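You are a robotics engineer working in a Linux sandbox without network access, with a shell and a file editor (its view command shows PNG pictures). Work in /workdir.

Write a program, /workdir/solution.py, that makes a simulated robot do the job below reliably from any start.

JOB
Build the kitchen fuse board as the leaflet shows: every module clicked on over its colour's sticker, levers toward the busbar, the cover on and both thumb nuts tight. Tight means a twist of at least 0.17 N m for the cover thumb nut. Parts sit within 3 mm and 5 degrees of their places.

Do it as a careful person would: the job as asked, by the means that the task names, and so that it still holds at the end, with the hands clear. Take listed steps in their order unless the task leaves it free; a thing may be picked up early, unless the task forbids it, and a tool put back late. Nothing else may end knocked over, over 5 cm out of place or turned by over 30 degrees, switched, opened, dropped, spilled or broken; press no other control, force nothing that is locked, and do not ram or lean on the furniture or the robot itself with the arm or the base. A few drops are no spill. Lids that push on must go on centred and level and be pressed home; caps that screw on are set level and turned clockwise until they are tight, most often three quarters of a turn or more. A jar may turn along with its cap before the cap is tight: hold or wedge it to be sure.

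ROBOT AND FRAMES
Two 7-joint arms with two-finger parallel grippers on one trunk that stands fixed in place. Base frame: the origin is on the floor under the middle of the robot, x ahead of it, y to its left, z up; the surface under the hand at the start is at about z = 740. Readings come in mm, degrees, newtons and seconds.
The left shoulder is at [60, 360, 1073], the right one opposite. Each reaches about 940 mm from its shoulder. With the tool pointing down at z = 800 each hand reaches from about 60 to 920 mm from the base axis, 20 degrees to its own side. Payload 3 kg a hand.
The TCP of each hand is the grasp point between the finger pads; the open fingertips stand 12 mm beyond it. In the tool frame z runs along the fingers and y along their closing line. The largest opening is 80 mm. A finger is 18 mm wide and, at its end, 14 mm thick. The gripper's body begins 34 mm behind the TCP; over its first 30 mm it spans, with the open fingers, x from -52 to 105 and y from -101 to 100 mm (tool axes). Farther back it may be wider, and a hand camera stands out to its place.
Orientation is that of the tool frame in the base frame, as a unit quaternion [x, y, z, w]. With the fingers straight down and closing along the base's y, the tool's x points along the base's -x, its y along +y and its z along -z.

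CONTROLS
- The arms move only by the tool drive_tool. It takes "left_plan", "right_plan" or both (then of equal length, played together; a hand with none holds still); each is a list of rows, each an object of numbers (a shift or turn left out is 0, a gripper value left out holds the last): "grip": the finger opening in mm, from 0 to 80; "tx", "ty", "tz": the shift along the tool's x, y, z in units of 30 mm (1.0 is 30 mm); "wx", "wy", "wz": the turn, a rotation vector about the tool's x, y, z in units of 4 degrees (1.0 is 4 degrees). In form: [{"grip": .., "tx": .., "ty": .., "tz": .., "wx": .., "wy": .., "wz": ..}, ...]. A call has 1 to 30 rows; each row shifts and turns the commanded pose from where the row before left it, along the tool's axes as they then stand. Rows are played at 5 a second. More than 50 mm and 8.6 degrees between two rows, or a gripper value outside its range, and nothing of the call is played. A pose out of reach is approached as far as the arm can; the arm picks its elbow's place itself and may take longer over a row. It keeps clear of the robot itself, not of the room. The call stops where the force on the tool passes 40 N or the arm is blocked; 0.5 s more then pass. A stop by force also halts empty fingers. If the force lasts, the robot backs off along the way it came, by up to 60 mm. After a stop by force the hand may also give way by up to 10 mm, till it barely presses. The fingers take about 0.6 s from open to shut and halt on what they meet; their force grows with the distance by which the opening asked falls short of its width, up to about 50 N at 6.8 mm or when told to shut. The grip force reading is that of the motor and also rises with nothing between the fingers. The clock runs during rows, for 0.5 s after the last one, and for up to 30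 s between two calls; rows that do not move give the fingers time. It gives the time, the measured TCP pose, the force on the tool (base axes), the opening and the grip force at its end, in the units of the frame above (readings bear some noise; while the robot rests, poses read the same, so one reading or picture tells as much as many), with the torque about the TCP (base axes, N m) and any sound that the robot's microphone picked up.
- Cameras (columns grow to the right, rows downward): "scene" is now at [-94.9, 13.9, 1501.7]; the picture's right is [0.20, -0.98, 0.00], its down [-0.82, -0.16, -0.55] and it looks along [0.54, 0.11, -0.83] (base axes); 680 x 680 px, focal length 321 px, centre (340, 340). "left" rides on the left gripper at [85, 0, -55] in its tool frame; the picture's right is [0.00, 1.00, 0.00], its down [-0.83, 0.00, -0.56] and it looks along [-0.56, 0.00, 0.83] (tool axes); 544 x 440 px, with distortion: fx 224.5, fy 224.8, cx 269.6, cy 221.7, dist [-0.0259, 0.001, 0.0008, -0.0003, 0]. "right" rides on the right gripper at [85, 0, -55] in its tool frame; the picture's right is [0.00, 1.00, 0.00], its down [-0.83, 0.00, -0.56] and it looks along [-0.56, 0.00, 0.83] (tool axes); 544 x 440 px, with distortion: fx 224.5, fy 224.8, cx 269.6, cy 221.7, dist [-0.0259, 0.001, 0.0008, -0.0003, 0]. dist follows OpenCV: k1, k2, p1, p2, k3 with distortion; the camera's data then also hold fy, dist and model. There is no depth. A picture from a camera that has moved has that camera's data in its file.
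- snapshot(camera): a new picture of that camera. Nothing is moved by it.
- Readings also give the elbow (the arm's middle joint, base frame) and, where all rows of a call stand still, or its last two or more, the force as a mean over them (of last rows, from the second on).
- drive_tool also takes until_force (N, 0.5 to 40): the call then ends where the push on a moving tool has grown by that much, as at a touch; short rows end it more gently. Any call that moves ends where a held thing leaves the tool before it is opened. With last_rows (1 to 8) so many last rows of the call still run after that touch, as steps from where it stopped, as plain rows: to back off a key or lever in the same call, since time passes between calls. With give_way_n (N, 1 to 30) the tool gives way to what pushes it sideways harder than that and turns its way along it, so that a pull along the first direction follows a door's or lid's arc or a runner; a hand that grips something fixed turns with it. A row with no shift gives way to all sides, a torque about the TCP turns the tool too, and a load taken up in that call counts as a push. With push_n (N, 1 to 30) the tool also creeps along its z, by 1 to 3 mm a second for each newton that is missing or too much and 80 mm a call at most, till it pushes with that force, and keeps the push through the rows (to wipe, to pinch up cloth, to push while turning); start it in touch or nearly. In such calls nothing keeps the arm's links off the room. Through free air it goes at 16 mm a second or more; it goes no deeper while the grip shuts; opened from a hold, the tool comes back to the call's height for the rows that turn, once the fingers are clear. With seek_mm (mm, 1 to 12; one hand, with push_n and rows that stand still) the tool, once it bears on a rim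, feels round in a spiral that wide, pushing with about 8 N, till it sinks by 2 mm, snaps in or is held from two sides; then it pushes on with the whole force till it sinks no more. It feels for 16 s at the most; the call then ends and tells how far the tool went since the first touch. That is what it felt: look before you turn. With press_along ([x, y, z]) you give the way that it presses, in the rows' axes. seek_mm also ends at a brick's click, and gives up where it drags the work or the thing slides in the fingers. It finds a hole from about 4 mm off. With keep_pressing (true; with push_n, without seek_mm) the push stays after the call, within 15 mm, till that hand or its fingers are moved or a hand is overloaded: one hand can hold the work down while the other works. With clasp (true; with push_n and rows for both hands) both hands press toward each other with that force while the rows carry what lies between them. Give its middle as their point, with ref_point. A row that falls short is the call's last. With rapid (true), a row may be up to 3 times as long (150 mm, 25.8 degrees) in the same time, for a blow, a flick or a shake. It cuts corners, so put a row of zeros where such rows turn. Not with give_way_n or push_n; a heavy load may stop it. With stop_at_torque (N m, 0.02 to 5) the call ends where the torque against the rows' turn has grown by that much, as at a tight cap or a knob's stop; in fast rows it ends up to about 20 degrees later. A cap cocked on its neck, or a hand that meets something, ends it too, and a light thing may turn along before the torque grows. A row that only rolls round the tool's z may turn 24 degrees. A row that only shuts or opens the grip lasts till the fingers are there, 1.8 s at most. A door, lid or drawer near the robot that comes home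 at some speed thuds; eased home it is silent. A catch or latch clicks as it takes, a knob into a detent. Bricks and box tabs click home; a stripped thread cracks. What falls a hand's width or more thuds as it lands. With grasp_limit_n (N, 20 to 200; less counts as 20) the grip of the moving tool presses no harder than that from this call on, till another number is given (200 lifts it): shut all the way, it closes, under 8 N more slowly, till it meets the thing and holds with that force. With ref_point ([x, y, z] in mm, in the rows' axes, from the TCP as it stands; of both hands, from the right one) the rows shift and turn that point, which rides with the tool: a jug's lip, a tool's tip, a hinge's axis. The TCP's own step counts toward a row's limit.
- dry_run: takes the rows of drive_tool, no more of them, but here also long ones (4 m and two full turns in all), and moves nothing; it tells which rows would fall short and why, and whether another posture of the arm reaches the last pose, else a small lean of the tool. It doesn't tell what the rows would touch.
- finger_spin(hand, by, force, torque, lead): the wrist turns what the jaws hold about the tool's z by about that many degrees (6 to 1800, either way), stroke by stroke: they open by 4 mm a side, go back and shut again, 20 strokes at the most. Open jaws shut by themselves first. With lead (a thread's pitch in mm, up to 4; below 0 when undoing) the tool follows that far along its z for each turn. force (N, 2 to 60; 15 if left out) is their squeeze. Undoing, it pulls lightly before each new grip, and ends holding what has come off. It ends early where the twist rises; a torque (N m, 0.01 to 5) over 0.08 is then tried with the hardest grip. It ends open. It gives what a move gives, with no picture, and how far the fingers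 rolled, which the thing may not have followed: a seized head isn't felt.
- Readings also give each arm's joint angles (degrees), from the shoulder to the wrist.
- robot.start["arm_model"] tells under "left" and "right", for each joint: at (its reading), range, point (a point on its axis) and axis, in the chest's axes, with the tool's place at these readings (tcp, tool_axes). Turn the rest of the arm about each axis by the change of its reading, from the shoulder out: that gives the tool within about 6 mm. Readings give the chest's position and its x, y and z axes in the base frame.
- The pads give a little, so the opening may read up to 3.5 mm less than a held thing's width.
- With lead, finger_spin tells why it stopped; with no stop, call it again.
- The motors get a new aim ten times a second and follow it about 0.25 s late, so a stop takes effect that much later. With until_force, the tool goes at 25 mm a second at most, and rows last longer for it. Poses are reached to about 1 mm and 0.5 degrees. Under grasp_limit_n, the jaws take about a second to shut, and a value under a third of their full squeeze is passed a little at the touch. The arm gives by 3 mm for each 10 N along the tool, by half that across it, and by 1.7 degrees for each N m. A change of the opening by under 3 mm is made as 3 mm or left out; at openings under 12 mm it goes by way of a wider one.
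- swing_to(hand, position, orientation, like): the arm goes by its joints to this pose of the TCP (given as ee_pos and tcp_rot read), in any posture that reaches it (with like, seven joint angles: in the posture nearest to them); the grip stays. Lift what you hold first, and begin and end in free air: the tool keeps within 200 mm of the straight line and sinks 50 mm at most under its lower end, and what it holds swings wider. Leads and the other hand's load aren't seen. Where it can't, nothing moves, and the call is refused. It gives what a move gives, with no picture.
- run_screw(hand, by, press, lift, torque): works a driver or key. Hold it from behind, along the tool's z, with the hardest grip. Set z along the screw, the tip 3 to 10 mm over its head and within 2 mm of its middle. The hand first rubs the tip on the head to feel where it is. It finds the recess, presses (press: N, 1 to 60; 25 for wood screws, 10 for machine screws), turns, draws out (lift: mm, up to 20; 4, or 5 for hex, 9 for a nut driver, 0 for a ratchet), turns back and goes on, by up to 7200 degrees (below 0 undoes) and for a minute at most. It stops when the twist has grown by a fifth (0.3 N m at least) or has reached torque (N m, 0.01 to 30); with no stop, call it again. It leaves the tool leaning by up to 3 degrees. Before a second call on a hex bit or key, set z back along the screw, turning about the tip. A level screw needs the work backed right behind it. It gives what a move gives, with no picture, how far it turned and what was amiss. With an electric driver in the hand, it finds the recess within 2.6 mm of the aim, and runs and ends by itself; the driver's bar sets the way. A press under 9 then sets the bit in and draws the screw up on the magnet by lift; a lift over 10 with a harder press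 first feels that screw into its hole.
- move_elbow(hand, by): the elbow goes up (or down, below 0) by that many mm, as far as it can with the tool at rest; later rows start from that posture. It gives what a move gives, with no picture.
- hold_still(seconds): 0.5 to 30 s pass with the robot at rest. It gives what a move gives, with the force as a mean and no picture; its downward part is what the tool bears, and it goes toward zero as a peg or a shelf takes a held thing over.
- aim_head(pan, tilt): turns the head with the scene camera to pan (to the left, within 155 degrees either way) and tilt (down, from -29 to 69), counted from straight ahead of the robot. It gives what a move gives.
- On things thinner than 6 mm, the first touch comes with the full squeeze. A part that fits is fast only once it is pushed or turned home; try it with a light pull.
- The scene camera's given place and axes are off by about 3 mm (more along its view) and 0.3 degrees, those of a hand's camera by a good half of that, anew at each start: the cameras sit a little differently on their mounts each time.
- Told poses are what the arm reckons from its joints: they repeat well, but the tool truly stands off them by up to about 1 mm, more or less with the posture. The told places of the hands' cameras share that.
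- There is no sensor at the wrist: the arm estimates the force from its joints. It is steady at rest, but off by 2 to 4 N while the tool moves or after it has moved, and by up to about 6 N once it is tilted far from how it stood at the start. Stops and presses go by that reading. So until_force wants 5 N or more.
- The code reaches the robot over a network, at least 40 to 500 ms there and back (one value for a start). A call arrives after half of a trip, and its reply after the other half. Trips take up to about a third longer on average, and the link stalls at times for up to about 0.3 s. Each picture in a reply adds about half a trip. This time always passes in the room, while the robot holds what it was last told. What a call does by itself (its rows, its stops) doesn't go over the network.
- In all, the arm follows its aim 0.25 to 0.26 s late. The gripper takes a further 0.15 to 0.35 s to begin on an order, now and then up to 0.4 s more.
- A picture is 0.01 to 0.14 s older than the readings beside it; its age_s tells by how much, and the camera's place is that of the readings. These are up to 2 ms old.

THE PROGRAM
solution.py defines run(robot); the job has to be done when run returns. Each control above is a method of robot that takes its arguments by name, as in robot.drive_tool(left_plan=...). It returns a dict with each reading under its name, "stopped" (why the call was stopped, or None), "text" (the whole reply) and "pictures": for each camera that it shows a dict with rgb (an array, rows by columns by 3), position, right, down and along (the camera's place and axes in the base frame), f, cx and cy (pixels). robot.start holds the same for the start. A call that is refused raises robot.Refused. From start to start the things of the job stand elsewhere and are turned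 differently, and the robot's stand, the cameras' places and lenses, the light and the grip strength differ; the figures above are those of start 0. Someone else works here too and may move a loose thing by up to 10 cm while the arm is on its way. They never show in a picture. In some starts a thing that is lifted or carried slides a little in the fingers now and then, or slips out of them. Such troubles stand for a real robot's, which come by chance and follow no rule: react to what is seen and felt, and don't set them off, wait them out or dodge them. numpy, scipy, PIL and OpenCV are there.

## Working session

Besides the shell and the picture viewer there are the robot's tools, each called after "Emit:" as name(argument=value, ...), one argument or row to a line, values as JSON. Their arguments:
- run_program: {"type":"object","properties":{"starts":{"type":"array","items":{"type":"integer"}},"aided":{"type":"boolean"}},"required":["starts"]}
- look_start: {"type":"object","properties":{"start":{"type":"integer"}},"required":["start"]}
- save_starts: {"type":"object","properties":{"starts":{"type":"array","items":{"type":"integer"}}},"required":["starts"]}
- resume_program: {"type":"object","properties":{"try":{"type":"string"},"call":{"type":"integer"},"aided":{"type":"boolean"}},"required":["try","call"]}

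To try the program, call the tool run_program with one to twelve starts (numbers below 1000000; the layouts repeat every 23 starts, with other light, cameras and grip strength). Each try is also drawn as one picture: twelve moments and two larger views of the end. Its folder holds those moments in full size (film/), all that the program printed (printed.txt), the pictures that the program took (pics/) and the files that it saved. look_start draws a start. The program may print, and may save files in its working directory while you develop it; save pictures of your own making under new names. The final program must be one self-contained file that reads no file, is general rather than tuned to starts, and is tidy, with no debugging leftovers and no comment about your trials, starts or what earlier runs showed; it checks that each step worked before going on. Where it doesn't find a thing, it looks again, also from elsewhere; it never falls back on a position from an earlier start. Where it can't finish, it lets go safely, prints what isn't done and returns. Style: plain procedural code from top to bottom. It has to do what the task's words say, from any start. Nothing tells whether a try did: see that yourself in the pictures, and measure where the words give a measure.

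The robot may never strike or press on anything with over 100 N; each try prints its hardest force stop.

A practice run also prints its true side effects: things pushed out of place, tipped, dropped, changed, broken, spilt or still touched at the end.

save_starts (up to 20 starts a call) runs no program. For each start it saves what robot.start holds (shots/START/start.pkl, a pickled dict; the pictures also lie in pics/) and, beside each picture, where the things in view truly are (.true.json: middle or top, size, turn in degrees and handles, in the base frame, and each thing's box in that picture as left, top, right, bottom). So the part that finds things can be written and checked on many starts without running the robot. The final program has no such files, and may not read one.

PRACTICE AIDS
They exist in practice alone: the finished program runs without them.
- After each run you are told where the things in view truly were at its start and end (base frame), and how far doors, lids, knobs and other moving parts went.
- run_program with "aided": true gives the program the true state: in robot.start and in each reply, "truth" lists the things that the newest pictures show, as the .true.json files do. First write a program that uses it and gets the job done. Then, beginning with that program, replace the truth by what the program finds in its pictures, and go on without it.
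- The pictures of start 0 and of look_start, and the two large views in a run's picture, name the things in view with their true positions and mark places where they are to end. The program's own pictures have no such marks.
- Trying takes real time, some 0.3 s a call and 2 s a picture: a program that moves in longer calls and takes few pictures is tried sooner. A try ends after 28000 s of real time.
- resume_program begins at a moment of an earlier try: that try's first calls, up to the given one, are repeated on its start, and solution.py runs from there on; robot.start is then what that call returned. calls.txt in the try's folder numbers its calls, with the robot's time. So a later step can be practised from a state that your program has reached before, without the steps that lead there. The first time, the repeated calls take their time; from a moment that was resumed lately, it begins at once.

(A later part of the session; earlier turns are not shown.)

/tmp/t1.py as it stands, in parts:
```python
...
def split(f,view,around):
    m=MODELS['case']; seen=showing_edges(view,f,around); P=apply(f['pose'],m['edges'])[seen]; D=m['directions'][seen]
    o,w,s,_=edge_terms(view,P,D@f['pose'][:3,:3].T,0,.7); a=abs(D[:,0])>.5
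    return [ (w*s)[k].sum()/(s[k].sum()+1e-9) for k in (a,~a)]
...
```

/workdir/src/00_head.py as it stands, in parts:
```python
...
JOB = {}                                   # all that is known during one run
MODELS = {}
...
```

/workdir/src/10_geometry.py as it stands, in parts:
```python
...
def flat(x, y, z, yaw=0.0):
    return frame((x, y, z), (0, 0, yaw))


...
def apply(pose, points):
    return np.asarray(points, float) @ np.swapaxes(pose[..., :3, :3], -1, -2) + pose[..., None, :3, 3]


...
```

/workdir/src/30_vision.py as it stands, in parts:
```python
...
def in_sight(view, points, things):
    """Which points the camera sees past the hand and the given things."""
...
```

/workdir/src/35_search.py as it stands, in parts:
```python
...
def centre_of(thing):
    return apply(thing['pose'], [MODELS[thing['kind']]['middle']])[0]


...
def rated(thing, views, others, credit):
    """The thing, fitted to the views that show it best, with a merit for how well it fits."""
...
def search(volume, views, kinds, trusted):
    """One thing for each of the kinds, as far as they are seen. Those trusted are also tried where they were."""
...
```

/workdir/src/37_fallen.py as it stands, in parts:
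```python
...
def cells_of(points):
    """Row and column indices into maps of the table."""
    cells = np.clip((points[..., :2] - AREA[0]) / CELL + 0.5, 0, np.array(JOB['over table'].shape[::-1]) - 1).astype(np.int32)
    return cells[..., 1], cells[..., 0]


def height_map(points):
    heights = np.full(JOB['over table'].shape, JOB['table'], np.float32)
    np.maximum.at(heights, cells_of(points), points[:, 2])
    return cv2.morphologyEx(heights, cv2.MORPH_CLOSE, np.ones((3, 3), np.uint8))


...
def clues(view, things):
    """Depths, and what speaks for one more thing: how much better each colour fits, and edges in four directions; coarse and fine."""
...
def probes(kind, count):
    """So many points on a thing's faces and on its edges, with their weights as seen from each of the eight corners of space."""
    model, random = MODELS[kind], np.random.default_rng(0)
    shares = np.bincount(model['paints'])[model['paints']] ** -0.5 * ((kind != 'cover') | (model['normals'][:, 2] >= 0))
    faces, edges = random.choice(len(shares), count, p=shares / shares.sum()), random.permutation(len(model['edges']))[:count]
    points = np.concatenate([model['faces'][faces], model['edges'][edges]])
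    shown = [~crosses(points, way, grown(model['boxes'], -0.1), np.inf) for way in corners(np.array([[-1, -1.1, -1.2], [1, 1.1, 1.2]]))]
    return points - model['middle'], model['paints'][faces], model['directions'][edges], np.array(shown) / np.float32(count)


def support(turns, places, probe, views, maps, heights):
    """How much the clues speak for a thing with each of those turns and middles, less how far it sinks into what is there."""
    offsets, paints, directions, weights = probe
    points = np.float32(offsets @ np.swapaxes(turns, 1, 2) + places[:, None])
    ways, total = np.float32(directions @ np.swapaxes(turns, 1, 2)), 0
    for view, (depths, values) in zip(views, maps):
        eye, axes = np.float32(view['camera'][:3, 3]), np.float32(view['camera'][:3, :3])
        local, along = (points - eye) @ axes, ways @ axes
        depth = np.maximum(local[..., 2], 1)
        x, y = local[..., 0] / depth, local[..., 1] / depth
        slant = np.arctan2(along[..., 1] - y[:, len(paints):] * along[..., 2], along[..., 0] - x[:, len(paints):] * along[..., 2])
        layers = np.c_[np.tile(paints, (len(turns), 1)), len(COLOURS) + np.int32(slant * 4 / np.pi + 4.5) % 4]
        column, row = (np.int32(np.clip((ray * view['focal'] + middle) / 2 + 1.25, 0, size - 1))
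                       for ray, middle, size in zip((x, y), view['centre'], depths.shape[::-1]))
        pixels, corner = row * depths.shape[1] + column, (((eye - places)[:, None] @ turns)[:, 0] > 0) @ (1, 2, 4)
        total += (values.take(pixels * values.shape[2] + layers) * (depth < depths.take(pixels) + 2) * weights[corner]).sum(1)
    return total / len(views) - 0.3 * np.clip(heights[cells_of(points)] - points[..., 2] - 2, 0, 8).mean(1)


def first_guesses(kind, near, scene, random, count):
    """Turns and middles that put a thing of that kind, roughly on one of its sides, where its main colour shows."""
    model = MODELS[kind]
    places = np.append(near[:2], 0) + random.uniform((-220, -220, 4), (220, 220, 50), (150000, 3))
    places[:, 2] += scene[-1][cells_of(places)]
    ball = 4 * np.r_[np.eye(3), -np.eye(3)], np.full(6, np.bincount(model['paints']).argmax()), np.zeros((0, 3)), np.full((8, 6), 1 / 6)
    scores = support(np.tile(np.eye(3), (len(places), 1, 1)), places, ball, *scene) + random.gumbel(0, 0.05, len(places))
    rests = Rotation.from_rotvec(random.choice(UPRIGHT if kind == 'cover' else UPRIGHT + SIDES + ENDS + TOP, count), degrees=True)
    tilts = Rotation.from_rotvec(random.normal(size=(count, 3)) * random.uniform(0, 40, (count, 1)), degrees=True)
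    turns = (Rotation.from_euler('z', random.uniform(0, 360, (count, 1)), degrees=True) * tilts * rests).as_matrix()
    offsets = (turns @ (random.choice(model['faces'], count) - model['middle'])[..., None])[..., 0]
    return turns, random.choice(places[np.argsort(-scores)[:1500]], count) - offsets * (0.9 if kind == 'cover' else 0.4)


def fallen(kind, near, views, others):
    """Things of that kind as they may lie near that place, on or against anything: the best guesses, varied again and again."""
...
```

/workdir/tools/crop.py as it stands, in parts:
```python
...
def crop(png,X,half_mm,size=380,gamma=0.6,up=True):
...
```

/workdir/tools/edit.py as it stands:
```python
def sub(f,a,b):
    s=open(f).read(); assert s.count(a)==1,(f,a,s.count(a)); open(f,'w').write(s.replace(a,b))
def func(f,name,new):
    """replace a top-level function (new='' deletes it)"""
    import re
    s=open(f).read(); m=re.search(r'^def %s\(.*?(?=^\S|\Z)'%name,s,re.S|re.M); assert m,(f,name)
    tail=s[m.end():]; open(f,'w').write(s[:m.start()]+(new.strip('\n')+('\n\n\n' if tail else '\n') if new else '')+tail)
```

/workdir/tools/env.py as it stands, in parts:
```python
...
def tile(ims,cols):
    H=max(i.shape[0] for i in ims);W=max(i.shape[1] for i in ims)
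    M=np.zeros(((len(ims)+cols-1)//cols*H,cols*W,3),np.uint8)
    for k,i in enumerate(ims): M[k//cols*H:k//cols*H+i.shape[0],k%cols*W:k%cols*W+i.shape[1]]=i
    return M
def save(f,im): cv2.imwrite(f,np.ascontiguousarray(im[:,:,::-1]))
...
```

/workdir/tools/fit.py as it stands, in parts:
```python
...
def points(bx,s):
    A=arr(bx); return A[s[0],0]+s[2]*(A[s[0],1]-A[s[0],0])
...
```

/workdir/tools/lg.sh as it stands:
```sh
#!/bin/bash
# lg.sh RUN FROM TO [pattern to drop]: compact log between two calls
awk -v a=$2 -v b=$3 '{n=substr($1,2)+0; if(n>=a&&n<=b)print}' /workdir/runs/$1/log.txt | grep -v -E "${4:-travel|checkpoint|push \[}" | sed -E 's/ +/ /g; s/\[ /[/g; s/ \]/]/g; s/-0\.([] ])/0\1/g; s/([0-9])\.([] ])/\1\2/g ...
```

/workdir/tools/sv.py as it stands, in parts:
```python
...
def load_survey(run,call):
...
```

```bash
cd /workdir && export OMP_NUM_THREADS=1; cat > /tmp/t.py <<'EOF'
import sys; exec(open('/workdir/tools/sv.py').read())
S=load_survey('040_start82',1152); V=S['views']; close=V[16:]; C=JOB['case']['pose']
others=[t for t in S['things'] if t['kind']!='end stop']
print('doubted',centre_of(S['before']['doubted']), 'in case',apply(np.linalg.inv(C),[centre_of(S['before']['doubted'])]))
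best=None
for y in (-4,0,4):
  t=rated({'kind':'end stop','pose':C@flat(117.3,y,3),'match':0.4,'fallen':True},V,others,1.15); print(apply(np.linalg.inv(C),[centre_of(t)]),t['pose'][2,:3],t['merit'],t['colour'],t['sharpness'],t['samples'])
  if not best or t['merit']>best['merit']: best=t
ph=[t for t in S['things'] if t['kind']=='end stop'][0]; print('phantom',ph['merit'],ph['colour'],ph['sharpness'],ph['match'],apply(np.linalg.inv(C),[centre_of(ph)]))
heights = height_map(np.concatenate([JOB['fixtures'], *map(top_points, others)]))
coarse, fine = ((close, maps, heights) for maps in zip(*(clues(view, others) for view in close)))
for t in (best,ph):
    for sc,n in ((coarse,40),(fine,100)):
        print([round(float(support(t['pose'][None,:3,:3],centre_of(t)[None],probes('end stop',n),[v],[m],sc[2])[0]),2) for v,m in zip(sc[0],sc[1])], support(t['pose'][None,:3,:3],centre_of(t)[None],probes('end stop',n),*sc))
ims=[]
for v in close:
    im,P=crop(v,centre_of(best),270,150); E_=apply(best['pose'],MODELS['end stop']['edges'])
    for q in P(E_[in_sight(v,E_,others+[best])])[::2]: cv2.circle(im,(int(q[0]),int(q[1])),1,(255,0,0),-1)
    ims.append(im)
save('view/a.png',tile(ims,4))
EOF
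python /tmp/t.py
```

```text
doubted [471.    80.12 759.  ] in case [[98.46  4.2  19.37]]
[[117.    -2.05  22.49]] [0.04 0.02 1.  ] 0.24427600158921287 0.8221604731770217 0.40850405620980274 508.1436710703175
[[117.57   1.71  22.64]] [ 0.07 -0.01  1.  ] 0.34444249414092826 0.8635936840595354 0.548377253220154 499.32024114942976
[[117.25   2.15  22.74]] [0.05 0.   1.  ] 0.3310284822875907 0.8645092723088127 0.5264630205465691 499.18092341693574
phantom 0.1696965507077685 0.7596194160651316 0.31741358592459806 0.37454778 [[ 33.91 -26.95  76.34]]
[-0.33, -0.33, -0.16, -0.43, -0.36, -0.33, -0.17, -0.27] [-0.3]
[-0.26, -0.39, -0.16, -0.49, -0.45, -0.41, -0.21, -0.35] [-0.34]
[0.25, 0.41, 0.24, 0.33, 0.13, 0.18, 0.25, 0.16] [0.24]
[0.14, 0.44, 0.11, 0.42, 0.11, 0.1, 0.14, 0.02] [0.18]
```

View /workdir/view/a.png

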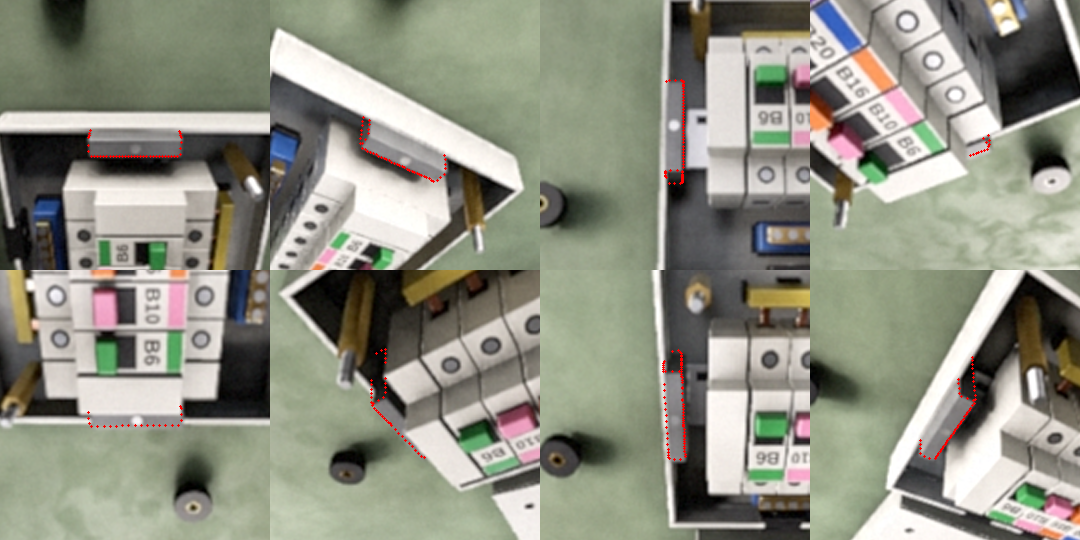

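```bash
cd /workdir && head -30 tools/tf2.py; echo ------; cat tools/tf3.py; echo -----; cat tools/tf5.py; ls view/*.pkl | grep -v -E 'twin|scene' | head; ls runs/036*/drop*.pkl | wc -l; ls runs/0[34]*/survey[0-9]*.pkl | wc -l
```

```text
# ground truth for the drops by seeded search
exec(open('/workdir/tools/tfall.py').read())
P0=dict(P); OUT={}; ims=[]; last=None
for f in FILES:
    if f.split('start')[1][:2] not in sys.argv[2:]: continue
    D=load_drop(f); s=D['name'][:2]
    if s!=last: prev=[]; last=s
    V=D['views']; case=fit(JOB['case'],V,np.array([2,2,.3,.05,.05,1]),[]); JOB['case']['pose']=level(case)
    base=list(JOB['things']); kind=D['lost']['kind']
    known=[t for t in base+prev if t['kind']==kind]
    done=[apply(JOB['case']['pose']@ss[0],[MODELS[k]['middle']])[0] for k,ss in steps()[:20-len(JOB['to do'])] if k==kind]
    for i,t in enumerate(prev):
        c=[u for u in D['truth'] if KIND.get(u['name'])==t['kind']]
        if c:
            u=min(c,key=lambda u:np.linalg.norm(centre_of(t)-u['centre']))
            if np.linalg.norm(centre_of(t)-u['centre'])>4:
                P.clear(); P.update(P0,at=np.array(u['centre']),n=10000,shift=2.5); prev[i]=dict(fallen(t['kind'],P['at'],V,base+prev[:i]+prev[i+1:])[0],number=100+i)
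    c=[u for u in D['truth'] if KIND.get(u['name'])==kind and all(np.linalg.norm(p-u['centre'])>9 for p in [centre_of(t) for t in base+prev if t['kind']==kind]+done)]
    P.clear(); P.update(P0)
    if c: P.update(at=np.array(min(c,key=lambda u:np.linalg.norm(centre_of(D['lost'])[:2]-u['centre'][:2]))['centre']),shift=2.5)
    R=fallen(kind,P.get('at',centre_of(D['lost'])),V,base+prev)
    R=[rated(dict(r,match=1),V,base+prev,1)|{'score':r['match']} for r in R[:1]]; r=R[0]
    print(D['name'],kind,'score %.2f sharp %.2f colour %.2f'%(r['score'],r['sharpness'],r['colour']),'err %.0f'%np.linalg.norm(centre_of(r)-P['at']) if c else '',flush=True)
    OUT[D['name']]={'case':JOB['case']['pose'],'prev':list(prev),'thing':r}
    ims+=show(D,r,base+prev,2,150); prev.append(dict(r,number=100+len(prev)))
pickle.dump(OUT,open('view/gt_%s.pkl'%sys.argv[1],'wb')); save('view/%s.png'%sys.argv[1],tile(ims,10))
------
# tf3.py PART "dict(...)" [names]: benchmark
exec(open('/workdir/tools/tfall.py').read())
GT={}
for p in 'ab': GT.update(pickle.load(open('view/gt_%s.pkl'%p,'rb')))
for n in ('34_0983','35_1304'): GT.pop(n)
def setup(f):
    D=load_drop(f); g=GT.get(D['name'])
    if g: JOB['case']['pose']=g['case']; JOB['things']=JOB['things']+g['prev']; D['thing']=g['thing']
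    return D if g else None
def miss(a,b):
    m=MODELS[a['kind']]; A=apply(a['pose'],m['edges'][::5]); out=[]
    for s in ([0,180] if a['kind'] in TWO_WAY else range(0,360,30) if a['kind']=='nut' else [0]):
        out.append(np.linalg.norm(A-apply(b['pose']@flat(0,0,0,s),m['edges'][::5]),axis=1).mean())
    return min(out)
if __name__=='__main__' and sys.argv[0].endswith('tf3.py'):
  ok=n=0; t0=time.time(); bad=[]; note=lambda *a:0; M=[]
  for i,f in enumerate([f for f in FILES if not sys.argv[3:] or any(a in f.replace('/drop','_') for a in sys.argv[3:])]):
    if sys.argv[1]!='x' and i%2!=int(sys.argv[1]): continue
    D=setup(f)
    if not D: continue
    JOB['surveys']=int(sys.argv[2])
    R=[rated(r,D['views'],JOB['things'],1.15) for r in fallen(D['lost']['kind'],centre_of(D['lost']),D['views'],JOB['things'])]; n+=1
    R=[r for r in R if not overlaps(r,JOB['things'])]
    if not R: bad.append(D['name']+' none'); continue
    r=max(R,key=lambda r:r['merit']); e=miss(r,D['thing']); ok+=e<4; M+=[r['merit']]*int(e<4)
    if e>=4: bad.append('%s %s %.2f/%.2f merit %.2f d%.0f e%.0f'%(D['name'],r['kind'][:5],r['match']/2,D['thing']['score'],r['merit'],np.linalg.norm(centre_of(r)-centre_of(D['thing'])),e))
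  print(ok,'of',n,'%.0fs each;'%((time.time()-t0)/n),'; '.join(bad),np.sort(M)[:5])
-----
# tf5.py names: picture + reasons
exec(open('/workdir/tools/tf3.py').read())
ims=[]
for f in [f for f in FILES if any(a in f.replace('/drop','_') for a in sys.argv[1:])]:
    D=setup(f); th=dict(D['thing'],number=99,fallen=True); kind=th['kind']; JOB['failed']=[]
    JOB['things']=[t for t in JOB['things'] if t['kind']!=kind and (t['number']<100)]+[th]
    for v in D['views'][::2]:
        im,P=crop(v,centre_of(th),300,200); E_=apply(th['pose'],MODELS[kind]['edges']); 
        for q in P(E_[in_sight(v,E_,JOB['things'])]): cv2.circle(im,(int(q[0]),int(q[1])),1,(255,0,0),-1)
        ims.append(im)
    pts=obstacles(others_than(th)); print(D['name'],kind,apply(np.linalg.inv(JOB['case']['pose']),[centre_of(th)])[0],(np.linalg.inv(JOB['case']['pose'])@th['pose'])[:3,:3].round(2).tolist())
    for g in ways_to_take(th):
        if not g: continue
        T=[th['pose']@h['grasp'] for h in g]
        print('  site',g[0]['site'],'slant' in g[0],np.round(yaw_pitch(T[0])),len(g),'body',max(clearance(t,body_boxes(),pts) for t in T),'fing',max(clearance(t,finger_boxes(g[0]['width']+6),pts) for t in T),'take',bool(best_of(g,lambda h:takeable(th,h,pts))))
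save('view/a.png',tile(ims,4))
view/case.pkl
view/found23.pkl
view/found30.pkl
view/found33.pkl
view/found37.pkl
view/gt_a.pkl
view/gt_b.pkl
view/true.pkl
49
258
```

```bash
cd /workdir && export OMP_NUM_THREADS=1; cat tools/tfall.py | head -20; cat > /tmp/ed4.py <<'EOF'
exec(open('tools/edit.py').read())
sub('src/37_fallen.py','''    return points - model['middle'], model['paints'][faces], model['directions'][edges], np.array(shown) / np.float32(count)
''','''    points = np.concatenate([points, points[:count] - 3 * model['normals'][faces]]) - model['middle']
    return points, model['paints'][faces], model['directions'][edges], np.array(shown) / np.float32(count)
''')
sub('src/37_fallen.py','''"""So many points on a thing's faces and on its edges, with their weights as seen from each of the eight corners of space."""''',
'''"""So many points on a thing's faces, on its edges and under its faces; the weights of those outside as seen from each corner of space."""''')
sub('src/37_fallen.py','''    points = np.float32(offsets @ np.swapaxes(turns, 1, 2) + places[:, None])
''','''    points, inside = np.split(np.float32(offsets @ np.swapaxes(turns, 1, 2) + places[:, None]), [weights.shape[1]], 1)
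''')
sub('src/37_fallen.py',"np.clip(heights[cells_of(points)] - points[..., 2] - 2, 0, 8).mean(1)","np.clip(heights[cells_of(inside)] - inside[..., 2], 0, 8).mean(1)")
sub('src/37_fallen.py',"ball = 4 * np.r_[np.eye(3), -np.eye(3)], np.full","ball = 4 * np.r_[np.eye(3), -np.eye(3), np.eye(3) / 2], np.full")
EOF
python /tmp/ed4.py; cat > /tmp/t2.py <<'EOF'
import sys; exec(open('/workdir/tools/sv.py').read())
S=load_survey('040_start82',1152); V=S['views']; close=V[16:]; C=JOB['case']['pose']
others=[t for t in S['things'] if t['kind']!='end stop']
note=lambda *a:0
for seed in range(6):
    JOB['surveys']=seed; t0=time.time()
    print([(apply(np.linalg.inv(C),[centre_of(t)])[0].round().astype(int).tolist(),round(float(t['match'])/2,2),round(float(rated(t,V,others,1.15)['merit']),2)) for t in fallen('end stop',centre_of(S['before']['doubted']),close,others)],'%.0fs'%(time.time()-t0))
EOF
python /tmp/t.py | tail -4 & python /tmp/t2.py; wait
```

```text
# tfall.py OUT names... : search for fallen things; keeps the results in view/fall.pkl as known things for later drops of that run
exec(open('/workdir/tools/drops.py').read())
KNOWN=pickle.load(open('/workdir/view/fall.pkl','rb')) if os.path.exists('/workdir/view/fall.pkl') else {}
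def earlier(D): return [dict(t,number=100+i) for i,(n,t) in enumerate(KNOWN.items()) if n[:2]==D['name'][:2] and n<D['name'] and t is not None]
def show(D,th,others,n=2,size=190):
    ims=[]; c=centre_of(th); Pn=apply(th['pose'],MODELS[th['kind']]['edges'])
    V=sorted(D['views'],key=lambda v:-in_sight(v,Pn,others).mean()+np.linalg.norm(project(v,c[None])[0][0]-(270,200))/600)
    for v in V[:n]:
        im,f=crop(v,c,size,max(90,2.6*MODELS[th['kind']]['radius']))
        for q in f(Pn[showing_edges(v,th,others)]): cv2.circle(im,(int(q[0]*16),int(q[1]*16)),9,(255,0,0),-1,cv2.LINE_AA,4)
        cv2.putText(im,D['name']+' '+th['kind'][:6],(3,12),0,.42,(255,255,0),1); ims.append(im)
    return ims
def terr(D,th):
    if not D['true']: return -1
    b=apply(th['pose'],corners(MODELS[th['kind']]['boxes'])); return min(np.linalg.norm(centre_of(th)-t['centre']) for t in D['truth'] if t['name']==D['true']['name'])
[0.13, 0.13, 0.29, 0.03, 0.1, 0.12, 0.28, 0.18] [0.16]
[0.2, 0.07, 0.29, -0.03, 0.0, 0.05, 0.24, 0.1] [0.11]
[0.25, 0.41, 0.24, 0.33, 0.13, 0.18, 0.25, 0.16] [0.24]
[0.14, 0.44, 0.11, 0.42, 0.11, 0.1, 0.14, 0.02] [0.18]
[([111, 1, 25], 0.19, 0.22), ([111, 19, 32], 0.17, 0.12), ([116, 2, 33], 0.17, 0.16), ([-42, -54, 48], 0.17, 0.11)] 19s
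[([-26, -43, 59], 0.19, 0.12), ([-49, -56, 45], 0.18, 0.14), ([97, 60, 32], 0.17, 0.1), ([-31, -54, 48], 0.17, 0.1)] 16s
[([117, 0, 23], 0.18, 0.32), ([-46, -55, 45], 0.18, 0.13), ([111, 19, 32], 0.17, 0.12), ([-51, -54, 47], 0.16, 0.1)] 17s
[([24, -27, 76], 0.2, 0.17), ([48, -26, 78], 0.18, 0.15), ([-46, -55, 45], 0.18, 0.13), ([-29, -42, 61], 0.18, 0.12)] 17s
[([116, 2, 32], 0.18, 0.18), ([-51, -56, 44], 0.17, 0.13), ([110, 20, 31], 0.16, 0.12), ([-52, -59, 42], 0.16, 0.1)] 17s
[([117, 2, 24], 0.19, 0.33), ([-40, -54, 47], 0.18, 0.13), ([51, -34, 70], 0.18, 0.16), ([111, 19, 32], 0.17, 0.12)] 16s
```

```bash
cd /workdir && cat > /tmp/s.py <<'EOF'
import glob,re,numpy as np
n=0
for f in sorted(glob.glob('runs/03[5-8]*/log.txt')+glob.glob('runs/040*/log.txt')):
    L=open(f).read().split('\n'); prev=None
    for i,l in enumerate(L):
        if 'gripped' in l: k=0
        m=re.search(r'fit load (.*) shift \[(.*?)\] turn \[(.*?)\] sharp (\S+) n (\d+) \[(.*)\]',l)
        if m:
            k+=1; n+=1; s=np.array(m[2].split(),float); sh=np.array(m[6].split(','),float)
            if np.linalg.norm(s)>2.2 or abs(float(m[3].split()[1]))>2.5:
                nx=next((x for x in L[i+1:i+40] if '##' in x or 'set down' in x or '===' in x or 'blocked' in x),''); 
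                nx2=next((x for x in L[i+1:i+60] if 'seated' in x or '===' in x),'')
                print(f[5:16].replace('_start',':'),l.split()[0][1:],m[1][:7],'look',k,s.round(0).astype(int).tolist(),m[3].split()[1],sh.tolist(),'r %.2f'%(float(m[4])/max(sh[0],.01)),'|',re.sub(r'\s+',' ',re.sub(r'^\[.*?\] ','',nx))[:38])
print(n)
EOF
python /tmp/s.py | cut -c1-170
```

```text
035:60 45 grommet look 1 [-2, 0, 1] 0. [0.64, 0.66, 0.68, 0.63] r 1.00 | ## lowered off [-0.1 0.3 17.5] turn [-
035:60 417 earth b look 1 [0, 0, 6] 3.2 [0.14, 0.47, 0.52, 0.45] r 3.71 | set down at -3.5 over table 7.3 8.9
035:60 772 blue mo look 1 [0, 0, 4] 0.5 [0.29, 0.55, 0.53, 0.53] r 1.90 | ## lowered 0.0 off [ 0.1 -0. 1.2] turn
035:60 948 white m look 1 [0, 0, 4] 4.5 [0.45, 0.79, 0.79, 0.71] r 1.76 | set down at -1.2 over table 52.2 48.7
035:60 1022 end sto look 1 [-2, 0, 5] -3. [0.25, 0.45, 0.54, 0.33] r 2.16 | ## lowered 0.0 off [ 0.1 -0.3 1.9] tur
035:60 1360 nut look 1 [0, 0, 4] -0.1 [0.2, 0.63, 0.6, 0.61] r 3.15 | ## entered off [1.5 0.3 7.7] turn [-0.
035:61 257 neutral look 1 [0, 0, 2] 5. [0.33, 0.6, 0.59, 0.6] r 1.82 | set down at 0.9 over table 4.8 49.7
035:61 599 dark mo look 1 [-1, 0, 4] -1.4 [0.31, 0.61, 0.52, 0.58] r 1.97 | ## lowered 0.0 off [0. 0.6 1.1] turn [
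035:61 844 white m look 1 [1, 0, 1] 4.3 [0.31, 0.55, 0.52, 0.52] r 1.77 | set down at 0.9 over table 5.7 50.4
035:61 865 white m look 1 [0, 0, 3] 4.2 [0.67, 0.81, 0.81, 0.68] r 1.21 | set down at -1.5 over table 50.6 46.5
035:61 1002 cover look 1 [2, 0, 7] -2.9 [0.14, 0.35, 0.33, 0.28] r 2.50 | set down at 1.9 over table 21.7 67.0
035:62 105 grommet look 1 [-3, 0, 1] -0. [0.67, 0.69, 0.69, 0.64] r 1.00 | set down at -1.7 over table 8.4 54.1
035:62 127 grommet look 1 [-3, 0, 1] 0. [0.39, 0.44, 0.47, 0.38] r 1.21 | ## lowered off [ 0.6 0. 17.1] turn [-0
035:62 177 grommet look 1 [-2, 0, 1] -0. [0.67, 0.68, 0.62, 0.69] r 1.00 | set down at -1.4 over table 9.0 54.9
035:62 822 purple  look 1 [-1, 0, 4] -1.4 [0.35, 0.58, 0.59, 0.41] r 1.69 | ## lowered 0.0 off [0.5 0.2 1.1] turn 
035:62 1046 white m look 1 [0, 0, 3] 0.5 [0.26, 0.46, 0.45, 0.46] r 1.77 | ## lowered 0.0 off [ 0.1 -0.2 1.3] tur
035:63 715 yellow  look 1 [0, 0, 7] -0.2 [0.25, 0.59, 0.59, 0.48] r 2.36 | ## lowered 0.0 off [-0.2 0.2 1.8] turn
035:63 1176 cover look 1 [-2, 0, 8] 0. [0.22, 0.61, 0.61, 0.58] r 2.77 | set down at -0.8 over table 16.2 55.8
035:64 1071 end sto look 1 [-1, 0, 0] -3.8 [0.56, 0.72, 0.74, 0.53] r 1.32 | ## lowered 0.0 off [0. 0.2 2.6] turn [
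035:65 556 dark mo look 1 [0, 0, 4] 3.6 [0.26, 0.6, 0.6, 0.49] r 2.31 | set down at -0.2 over table 12.0 57.0
035:66 863 white m look 1 [0, 0, 3] 3.9 [0.67, 0.79, 0.78, 0.77] r 1.18 | set down at -0.8 over table 52.0 47.7
035:67 895 orange  look 1 [0, 0, 7] -1.7 [0.22, 0.55, 0.55, 0.54] r 2.50 | ## lowered 0.0 off [-0.1 -0.7 1.1] tur
035:67 977 green m look 1 [0, 0, 4] 4.6 [0.44, 0.57, 0.58, 0.64] r 1.45 | set down at -1.9 over table 51.9 48.3
035:67 1175 end sto look 1 [-7, 0, 7] 4.4 [0.49, 0.57, 0.58, 0.59] r 1.20 | set down at -4.1 over table 25.7 25.0
035:68 843 white m look 1 [0, 0, 3] 3.9 [0.58, 0.76, 0.75, 0.75] r 1.29 | set down at -0.0 over table 52.7 48.8
035:70 146 grommet look 1 [-5, 0, 3] -0.1 [0.48, 0.61, 0.61, 0.6] r 1.27 | set down at -3.4 over table 9.5 54.8
035:70 171 grommet look 1 [-2, 0, 1] 0. [0.48, 0.51, 0.52, 0.4] r 1.00 | ## lowered off [-0.5 -0.2 18.9] turn [
035:70 813 white m look 1 [2, 0, 2] 4.6 [0.62, 0.75, 0.75, 0.71] r 1.21 | set down at 1.7 over table 52.4 49.1
036:24 136 grommet look 1 [-2, 0, 2] -0. [0.64, 0.67, 0.66, 0.67] r 1.00 | set down at -1.8 over table 9.2 54.8
036:24 406 busbar look 1 [-8, 0, 4] 4.2 [0.07, 0.22, 0.1, 0.14] r 3.14 | set down at -4.2 over table 61.2 57.8
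036:25 44 grommet look 1 [-2, 0, 4] -0. [0.44, 0.56, 0.53, 0.46] r 1.27 | ## lowered off [-0.2 -0.1 18.5] turn [
036:25 479 earth b look 1 [0, 0, 4] 0.3 [0.23, 0.37, 0.31, 0.31] r 1.61 | set down at -0.7 over table 14.6 60.3
036:25 740 yellow  look 1 [7, 0, 0] 8.6 [0.12, 0.22, 0.15, 0.18] r 1.83 | set down at 16.3 over table 42.8 44.4
036:29 1037 cover look 1 [4, 0, 1] 0.5 [0.3, 0.35, 0.33, 0.37] r 1.23 | set down at 0.1 over table 16.7 61.0
036:30 160 grommet look 2 [-2, 0, 1] 0. [0.64, 0.67, 0.66, 0.65] r 1.00 | ## entered off [ 0.3 -0.5 8.4] turn [ 
036:30 203 grommet look 1 [-3, 0, 1] -0. [0.64, 0.68, 0.67, 0.68] r 1.00 | set down at -2.7 over table 9.4 51.1
036:30 968 end sto look 1 [-8, 0, 0] -4.1 [0.06, 0.07, 0.08, 0.09] r 1.50 | set down at -3.7 over table 21.8 22.7
036:32 149 grommet look 1 [-12, 0, 11] -0. [0.37, 0.49, 0.52, 0.48] r 1.41 | set down at -3.3 over table 15.6 60.0
036:32 292 busbar look 1 [2, 0, 11] 0.2 [0.07, 0.12, 0.23, 0.11] r 3.29 | set down at -1.1 over table 58.7 50.0
036:33 162 grommet look 2 [-2, 0, 3] -0. [0.47, 0.55, 0.55, 0.54] r 1.17 | ## lowered off [ 0.2 -0.1 16.9] turn [
036:34 198 grommet look 1 [-2, 0, 1] -0. [0.59, 0.61, 0.61, 0.51] r 1.00 | set down at -2.4 over table 6.9 51.0
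036:35 50 grommet look 2 [-3, 0, 2] -0. [0.28, 0.32, 0.29, 0.35] r 1.25 | ## lowered off [-0.1 0.3 16.9] turn [-
036:35 235 neutral look 1 [-2, 0, 4] -1.9 [0.15, 0.49, 0.48, 0.42] r 3.27 | set down at 0.4 over table 7.0 11.2
036:35 555 orange  look 1 [-1, 0, 6] -2.5 [0.19, 0.49, 0.48, 0.48] r 2.58 | ## lowered 0.0 off [ 0.4 -0.4 1.2] tur
036:35 707 white m look 1 [-4, 0, 1] -2.1 [0.37, 0.66, 0.65, 0.64] r 1.78 | set down at -0.6 over table 54.4 43.1
037:26 289 busbar look 1 [-6, 0, 5] 0.3 [0.05, 0.09, 0.23, 0.11] r 4.60 | set down at -1.0 over table 62.5 54.4
037:26 381 busbar look 1 [0, 0, 9] 3.4 [0.48, 0.6, 0.54, 0.48] r 1.25 | set down at -2.7 over table 14.3 8.7
037:26 1289 end sto look 1 [0, 0, 1] -3.8 [0.52, 0.68, 0.61, 0.68] r 1.31 | set down at 0.2 over table 19.7 23.7
038:36 950 earth b look 1 [-2, 0, 3] 0.9 [0.43, 0.49, 0.5, 0.49] r 1.16 | ## entered off [ 0.1 -0.2 1.2] turn [-
038:36 1459 red mod look 3 [0, 0, 5] -0.5 [0.24, 0.52, 0.5, 0.43] r 2.17 | ## lowered 0.0 off [-0.1 -0.8 9.5] tur
038:36 1511 red mod look 6 [0, 0, 7] -0.3 [0.25, 0.58, 0.56, 0.55] r 2.32 | ## lowered 0.0 off [-0.5 -0.5 9.9] tur
038:36 1724 yellow  look 1 [0, 0, 5] -0.2 [0.24, 0.52, 0.48, 0.38] r 2.17 | ## lowered 0.0 off [-0.3 -0.3 1.7] tur
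038:36 2186 orange  look 3 [-1, 0, 9] -2.4 [0.2, 0.57, 0.55, 0.51] r 2.85 | ## lowered 0.0 off [ 0.1 -0.5 0.8] tur
038:36 2694 cover look 1 [-5, 0, -1] -1.8 [0.11, 0.16, 0.19, 0.16] r 1.73 | set down at 0.9 over table 7.6 39.8
038:36 2718 cover look 1 [0, 0, 5] -0. [0.22, 0.55, 0.49, 0.49] r 2.50 | ## hung off [ 0.3 -0.1 24.1] turn [-0.
038:37 192 grommet look 1 [-4, 0, 3] 0. [0.5, 0.6, 0.6, 0.56] r 1.20 | set down at -0.4 over table 4.9 6.0
038:38 227 grommet look 1 [-3, 0, 2] 0. [0.63, 0.69, 0.69, 0.68] r 1.00 | set down at -2.2 over table 2.3 48.3
038:38 250 grommet look 1 [-3, 0, 2] -0. [0.64, 0.68, 0.67, 0.67] r 1.00 | set down at -0.4 over table 4.1 4.9
038:38 551 neutral look 1 [0, -1, 3] 1.7 [0.26, 0.36, 0.37, 0.41] r 1.58 | set down at 1.5 over table 5.6 47.3
038:38 671 earth b look 2 [-1, 0, -1] -5.4 [0.34, 0.33, 0.39, 0.37] r 1.15 | ## entered off [-0.1 -0.1 3.3] turn [0
038:38 690 earth b look 3 [-5, 0, -3] -1.4 [0.21, 0.45, 0.43, 0.43] r 2.14 | blocked 18.457126264581575
038:38 704 earth b look 5 [-10, 0, 8] 1.7 [0.35, 0.41, 0.38, 0.34] r 1.17 | ## lowered off [ 0.4 -0.4 7.8] turn [-
038:38 746 earth b look 9 [-6, 0, 7] -10.7 [0.26, 0.46, 0.46, 0.47] r 1.77 | set down at -3.8 over table 28.9 28.2
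038:38 1134 yellow  look 2 [0, 0, 3] -0.8 [0.27, 0.61, 0.5, 0.59] r 2.26 | ## lowered 0.0 off [ 0.3 -0.3 1.8] tur
038:38 1375 blue mo look 1 [0, 0, 5] 1.6 [0.21, 0.44, 0.44, 0.41] r 2.10 | ## lowered 0.0 off [-0.7 -0.1 2.2] tur
038:38 1705 white m look 1 [1, 0, 4] 4. [0.28, 0.62, 0.62, 0.56] r 2.21 | set down at -1.3 over table 51.5 47.3
038:39 95 grommet look 1 [-6, 0, 5] -0. [0.35, 0.53, 0.51, 0.5] r 1.51 | set down at -4.4 over table 10.4 56.0
038:39 117 grommet look 1 [-2, 0, 1] 0. [0.47, 0.49, 0.49, 0.48] r 1.00 | ## lowered off [ 0.4 -0.2 17.3] turn [
038:39 164 grommet look 1 [-7, 0, 5] -0. [0.4, 0.54, 0.53, 0.38] r 1.35 | set down at -4.0 over table 9.6 55.5
038:39 1043 white m look 3 [1, 0, 0] 3.5 [0.39, 0.64, 0.63, 0.63] r 1.62 | ## lowered 0.0 off [ 0.2 -0.3 1.4] tur
038:39 1368 cover look 1 [-4, 0, -3] -3.9 [0.12, 0.18, 0.18, 0.17] r 1.50 | set down at 6.8 over table 7.4 39.6
038:41 107 grommet look 1 [-1, 0, 4] 0. [0.43, 0.62, 0.62, 0.51] r 1.44 | ## lowered off [ 0.6 0.3 17.4] turn [-
038:41 550 red mod look 1 [0, 0, 3] -0.3 [0.32, 0.54, 0.41, 0.5] r 1.69 | ## lowered 0.0 off [0.2 0.2 1.1] turn 
038:41 591 yellow  look 1 [1, 0, 2] 5. [0.46, 0.55, 0.45, 0.47] r 1.20 | set down at 0.3 over table 21.3 66.1
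038:41 1464 white m look 1 [0, 0, 4] 4.1 [0.64, 0.77, 0.72, 0.71] r 1.20 | set down at -1.7 over table 51.3 47.5
038:42 3277 white m look 1 [1, 0, 3] 4.1 [0.66, 0.85, 0.84, 0.6] r 1.29 | set down at -1.3 over table 50.9 47.2
038:42 4468 cover look 1 [1, 0, -3] 10.9 [0.04, 0.15, 0.12, 0.13] r 3.75 | set down at 12.4 over table 23.2 67.9
038:42 4662 cover look 2 [0, -1, -3] 0.3 [0.27, 0.21, 0.33, 0.25] r 1.22 | ## hung off [ 0. 0.1 31.1] turn [-0.4 
038:45 1093 white m look 1 [0, 0, 4] 4.3 [0.65, 0.78, 0.79, 0.69] r 1.20 | set down at -1.3 over table 51.9 47.9
038:46 44 grommet look 1 [-2, 0, 2] 0. [0.71, 0.74, 0.73, 0.72] r 1.00 | ## lowered off [-1. 0.2 18.9] turn [ 0
038:46 98 grommet look 1 [-2, 0, 1] -0. [0.56, 0.59, 0.58, 0.57] r 1.00 | ## entered off [-0.1 0.2 8.4] turn [-0
038:46 146 grommet look 1 [-9, 0, 7] 0. [0.34, 0.68, 0.65, 0.49] r 2.00 | set down at -0.2 over table 15.3 6.2
038:46 444 grommet look 1 [-2, 0, 2] 0. [0.71, 0.73, 0.73, 0.7] r 1.00 | set down at -2.0 over table 2.4 48.2
038:46 895 grommet look 4 [-2, 0, 13] 0. [0.38, 0.43, 0.49, 0.49] r 1.29 | ## entered off [-0.1 0.6 11. ] turn [-
038:46 1482 grommet look 1 [-2, 0, 1] 0. [0.5, 0.55, 0.54, 0.51] r 1.00 | ## entered off [ 0.2 -0.2 7.7] turn [ 
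038:46 1921 earth b look 7 [-1, 0, 0] -3.7 [0.29, 0.49, 0.48, 0.41] r 1.69 | set down at -0.4 over table 6.7 21.5
038:46 2081 earth b look 7 [-1, 0, 1] 5.8 [0.51, 0.53, 0.59, 0.48] r 1.16 | set down at 0.2 over table 10.1 14.9
038:47 146 grommet look 1 [-5, 0, 3] 0. [0.58, 0.7, 0.71, 0.68] r 1.22 | set down at -3.5 over table 9.7 55.6
040:72 553 yellow  look 1 [-1, 0, 5] -0.2 [0.26, 0.48, 0.38, 0.47] r 1.85 | ## lowered 0.0 off [ 0.4 -0. 1.5] turn
040:72 654 purple  look 2 [0, 0, 4] 0.2 [0.28, 0.63, 0.56, 0.59] r 2.25 | ## lowered 0.0 off [0.5 0.8 1.3] turn 
040:72 855 white m look 1 [-2, 0, 1] -1.8 [0.29, 0.69, 0.68, 0.65] r 2.38 | set down at -0.4 over table 53.4 42.2
040:73 778 white m look 1 [0, 0, 2] 3.9 [0.62, 0.77, 0.77, 0.75] r 1.24 | set down at -0.1 over table 52.5 48.2
040:76 145 grommet look 1 [-2, 0, 1] -0. [0.67, 0.71, 0.72, 0.71] r 1.00 | set down at -2.6 over table 11.6 53.0
040:76 1007 cover look 1 [-4, 0, -1] 0.1 [0.31, 0.42, 0.44, 0.45] r 1.42 | set down at -0.4 over table 13.3 58.6
040:78 154 grommet look 1 [-2, 0, 1] -0. [0.66, 0.71, 0.7, 0.61] r 1.00 | set down at -1.0 over table 8.8 53.1
040:79 1244 nut look 3 [-7, 0, 5] 0.1 [0.54, 0.6, 0.61, 0.63] r 1.17 | set down at -3.9 over table 4.2 50.0
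040:80 44 grommet look 1 [-2, 0, 1] 0. [0.64, 0.68, 0.66, 0.69] r 1.00 | ## lowered off [ 0.2 -0.1 18. ] turn [
040:80 93 grommet look 1 [-2, 0, 1] 0. [0.64, 0.65, 0.66, 0.64] r 1.00 | ## lowered off [ 0.7 -0.4 18.1] turn [
040:80 145 grommet look 1 [-3, 0, 2] -0. [0.67, 0.7, 0.69, 0.69] r 1.00 | set down at -2.2 over table 8.7 54.7
040:80 930 end sto look 1 [-1, 0, 0] 3.9 [0.47, 0.55, 0.58, 0.54] r 1.23 | ## lowered 0.0 off [-0.8 -0.7 1.2] tur
040:81 480 earth b look 1 [-2, 0, 2] -3.1 [0.3, 0.44, 0.41, 0.5] r 1.67 | ## entered off [-0. 0.1 1.2] turn [-0.
040:82 493 earth b look 2 [2, 0, 0] 7.1 [0.32, 0.34, 0.35, 0.38] r 1.19 | ## entered off [-0.4 0.3 3.9] turn [ 0
040:82 514 earth b look 3 [0, 0, -1] -9.2 [0.21, 0.4, 0.31, 0.28] r 1.90 | ## entered off [-0. -0.1 3.4] turn [-0
040:82 522 earth b look 4 [1, 0, -2] -3.8 [0.31, 0.43, 0.42, 0.3] r 1.39 | ## entered off [-0. -0.1 3.4] turn [-0
040:82 585 red mod look 1 [0, 0, 6] -0.2 [0.24, 0.66, 0.64, 0.65] r 2.75 | ## lowered 0.0 off [-0.1 0.2 1.3] turn
040:82 658 yellow  look 2 [0, 0, 6] -0.2 [0.2, 0.43, 0.38, 0.41] r 2.15 | ## lowered 0.0 off [-0.5 -0.7 1.5] tur
040:82 881 pink mo look 1 [-3, 0, 3] -2.3 [0.32, 0.47, 0.45, 0.46] r 1.47 | ## lowered 0.0 off [-0. 0.2 1.2] turn 
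040:82 1064 end sto look 2 [3, 0, -2] -3.2 [0.36, 0.31, 0.34, 0.43] r 1.19 | ## lowered 0.0 off [-0.3 0.6 1.5] turn
040:83 624 dark mo look 1 [0, 0, 7] -2.3 [0.26, 0.61, 0.53, 0.59] r 2.35 | ## lowered 0.0 off [ 0.5 -0.1 1.7] tur
040:83 669 purple  look 1 [2, 0, 0] 0.7 [0.26, 0.56, 0.53, 0.48] r 2.04 | set down at 4.1 over table 58.7 37.7
040:83 780 orange  look 1 [1, 0, 8] 1.8 [0.18, 0.52, 0.51, 0.5] r 2.89 | ## lowered 0.0 off [-0.3 0. 2.3] turn 
2222
```

```bash
cd /workdir && for a in "72 1040 1068" "79 1195 1258" "80 1150 1166" "78 735 754" "81 900 914"; do set -- $a; echo "--- $1"; W=150 tools/lg.sh 040_start$1 $2 $3 | grep -v 'fit case' | tail -22; done
```

```text
--- 72
[1041] fit cover cover shift [-1.2 0.3 0.6] turn [0.2 0 0.2] sharp 0.70 n 285 [0.7, 0.69, 0.16, 0.25, 0.24, 0.3]
[1041] cover lies [1.2 -0.4 0.6] [-0.2 0 0.2]
[1047] ## bears off [1 -0.5 1.1] turn [0 0.4 0.4] F [-0.6 0 -0.5] op 69.4
[1049] fit after cover shift [-1.2 0.3 0.5] turn [0.2 0 0.2] sharp 0.71 n 240 
[1049] seated [1.2 -0.4 0.5] [-0.2 0 0.2]
[1049] === nut [239.3 -166.7 750.2] left site 0 [0 0 14.5] y-30 p0 > y151 p0 slack 14 worth 18 SEAT
[1053] fit seen nut shift [-1.3 -0.4 -0.1] turn [0 0 0] sharp 0.61 n 86 [0.44, 0.44, 0.45, 0.44]
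[1055] fit seen nut shift [-0.2 0.3 -0.1] turn [0 0 0] sharp 0.63 n 78 [0.5, 0.49, 0.49, 0.48]
[1061] gripped 24.4 of 24.0 off [-0.2 0.4 0.1]
[1063] ! swing_to ['stopped (left hand): the held thing left the tool']
[1064] put back 0.0
--- 79
[1198] ! ['the torque grew by the amount asked']
[1199] turned 2210 pull [-1.9 0.7 0.9] halted True 2
[1203] ! ['the torque grew by the amount asked']
[1204] turned 2228 pull [-2.5 1.4 1.6] halted True 3
[1208] ! ['the torque grew by the amount asked']
[1209] turned 2246 pull [-1.2 0.5 1.2] halted True 4
[1211] fit after nut shift [-0.2 0.2 0.4] turn [0.2 -1.8 0] sharp 0.69 n 80 
[1211] seated [-0.1 -0.3 0.4] [-0.2 1.8 0]
[1211] === nut [299.3 -2.6 750.3] left site 0 [0 0 14.5] y120 p0 > y-61 p0 slack 14 worth 17 SEAT
[1215] fit seen nut shift [-0.2 -1 0] turn [0 0 0] sharp 0.71 n 84 [0.5, 0.5, 0.51, 0.51]
[1217] fit seen nut shift [0 0.4 0.4] turn [0 0 0] sharp 0.69 n 78 [0.54, 0.53, 0.53, 0.52]
[1224] gripped 24.1 of 24.0 off [0.3 0.1 0.1]
[1228] fit load nut shift [-0.3 0 0.6] turn [0 0 0] sharp 0.70 n 52 [0.7, 0.7, 0.68, 0.69]
[1235] fit load nut shift [-0.2 0 0.1] turn [0 0 0] sharp 0.72 n 52 [0.72, 0.72, 0.71, 0.69]
[1239] ## lowered off [-0.1 0 12.8] turn [0.3 -0.1 -0.1] F [2.8 1 -0.8] op 24.1
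[1240] ! {'push_n': 9, 'seek_mm': 3} ['the left tool went since the first touch: [-0.2, 4.0, -0.2]', 'it sank and bears again, or is held from two sid
[1240] ## entered off [0.8 -4.5 6.5] turn [0.4 0.2 -0.3] F [2.2 3.3 -1.3] op 24.1
[1240] FAILED
[1244] fit load nut shift [-7.3 -0.2 4.8] turn [0 0.1 0] sharp 0.63 n 53 [0.54, 0.6, 0.61, 0.63]
[1245] put back 24.1
[1248] fit load nut shift [-0.1 0.2 0] turn [0.1 0 0] sharp 0.66 n 53 [0.66, 0.64, 0.66, 0.62]
[1252] set down at -3.9 over table 4.2 50.0
--- 80
[1153] set down at -1.0 over table 2.0 48.0
[1155] === nut [522.8 -134.6 750.1] left site 0 [0 0 14.5] y-30 p0 > y8 p0 slack 14 worth 17 SEAT
[1161] fit seen nut shift [-0.8 -0.1 -0.2] turn [0 0 0] sharp 0.58 n 87 [0.37, 0.37, 0.37, 0.37]
[1163] fit seen nut shift [-0.2 0.7 0] turn [0 0 0] sharp 0.01 n 82 [0.0, 0.0, 0.0, 0.0]
--- 78
[737] ! ['heard: snap']
[740] ## pressed off [0.4 -0.1 -0.5] turn [-0.4 0.3 -0.1] F [5.7 -2.4 0.3] op 44.6
[743] fit after green module shift [-0.2 0 -0.4] turn [-0.2 0.2 -0.1] sharp 0.76 n 193 
[743] seated [0.4 0.1 -0.4] [0.2 -0.2 -0.1]
[743] === white module [550.2 224.5 748.7] left site 0 [-10 0 65] y-65 p-30 > y-120 p60 slack 14 worth 24 to [500 245]
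[749] fit seen white module shift [0.6 -1.3 -0.6] turn [0 0 -0.1] sharp 0.74 n 179 [0.66, 0.66, 0.66, 0.65]
[751] fit seen white module shift [-3.3 2.9 0.4] turn [0 0 2] sharp 0.13 n 170 [0.04, 0.05, 0.05, 0.05]
--- 81
[907] gripped 44.1 of 45.0 off [-0.3 -0.3 -0.2]
[909] ! swing_to ['stopped (left hand): the held thing left the tool']
[910] put back 0.0
```

```bash
cd /workdir && W=170 tools/lg.sh 040_start79 1205 1345 | grep -v turned | cut -c1-170 | head -50; grep -h 'fit case' runs/040_start79/log.txt | awk '{s=$0; gsub(/[][]/," ",s); split(s,a," "); if (a[7]^2+a[8]^2>2.5) print $0}' | cut -c1-140
```

```text
[1208] ! ['the torque grew by the amount asked']
[1211] fit case case shift [0 -0.2 0.8] turn [0.1 0.1 0.1] sharp 0.63 n 850 
[1211] fit after nut shift [-0.2 0.2 0.4] turn [0.2 -1.8 0] sharp 0.69 n 80 
[1211] seated [-0.1 -0.3 0.4] [-0.2 1.8 0]
[1211] === nut [299.3 -2.6 750.3] left site 0 [0 0 14.5] y120 p0 > y-61 p0 slack 14 worth 17 SEAT
[1215] fit seen nut shift [-0.2 -1 0] turn [0 0 0] sharp 0.71 n 84 [0.5, 0.5, 0.51, 0.51]
[1217] fit seen nut shift [0 0.4 0.4] turn [0 0 0] sharp 0.69 n 78 [0.54, 0.53, 0.53, 0.52]
[1224] gripped 24.1 of 24.0 off [0.3 0.1 0.1]
[1228] fit load nut shift [-0.3 0 0.6] turn [0 0 0] sharp 0.70 n 52 [0.7, 0.7, 0.68, 0.69]
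[1228] fit case case shift [0.6 0.3 -1.1] turn [0.2 0 0] sharp 0.57 n 877 
[1235] fit load nut shift [-0.2 0 0.1] turn [0 0 0] sharp 0.72 n 52 [0.72, 0.72, 0.71, 0.69]
[1235] fit case case shift [0.2 -0.1 -0.5] turn [0.2 0 -0.1] sharp 0.54 n 559 
[1239] ## lowered off [-0.1 0 12.8] turn [0.3 -0.1 -0.1] F [2.8 1 -0.8] op 24.1
[1240] ! {'push_n': 9, 'seek_mm': 3} ['the left tool went since the first touch: [-0.2, 4.0, -0.2]', 'it sank and bears again, or is held from two sides']
[1240] ## entered off [0.8 -4.5 6.5] turn [0.4 0.2 -0.3] F [2.2 3.3 -1.3] op 24.1
[1240] FAILED
[1244] fit load nut shift [-7.3 -0.2 4.8] turn [0 0.1 0] sharp 0.63 n 53 [0.54, 0.6, 0.61, 0.63]
[1244] fit case case shift [-2.3 -0.3 -1.4] turn [-0.2 0.2 0] sharp 0.25 n 901 
[1245] put back 24.1
[1248] fit load nut shift [-0.1 0.2 0] turn [0.1 0 0] sharp 0.66 n 53 [0.66, 0.64, 0.66, 0.62]
[1252] set down at -3.9 over table 4.2 50.0
[1309] fallen nut [(array([304., -11., 750]), 0.5)] best 0.64
[1309] survey: case [569 -44] up 0.40; nut [304 -11] up 0.42
[1309] === nut [303.8 -10.5 750] left site 0 [0 0 14.5] y147 p0 > y-107 p0 slack 14 worth 17 SEAT
[1315] fit seen nut shift [-0.2 -0.1 0.1] turn [0 0 0] sharp 0.70 n 85 [0.51, 0.52, 0.51, 0.52]
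[1317] fit seen nut shift [0.2 0.3 0.3] turn [0 0 0] sharp 0.68 n 78 [0.52, 0.51, 0.53, 0.5]
[1323] gripped 24.8 of 24.0 off [0.2 0.2 -0.1]
[1327] fit load nut shift [-0.3 0 0.5] turn [-0.1 0 0] sharp 0.79 n 55 [0.79, 0.8, 0.79, 0.77]
[1327] fit case case shift [0.3 -0.4 -0.4] turn [-0.3 -0.3 0.4] sharp 0.54 n 1178 
[1334] fit load nut shift [-0.2 0 0.2] turn [0 0 0] sharp 0.82 n 55 [0.82, 0.82, 0.8, 0.8]
[1334] fit case case shift [-0.3 -0.2 -0.6] turn [-0.4 0 0] sharp 0.49 n 605 
[1339] ## entered off [-0.1 -0.9 7.2] turn [0.1 -0.2 0] F [-0.2 -0.4 -2.4] op 24.8
[1340] stroke 34.939571685738855 -205.06042831426115
[244 412s]   fit case case shift [-2.1 -0.3 -0.3] turn [-0.   0.1  0.2] sharp 0.50 n 948 
[1244 2132s]   fit case case shift [-2.3 -0.3 -1.4] turn [-0.2  0.2 -0. ] sharp 0.25 n 901 
```

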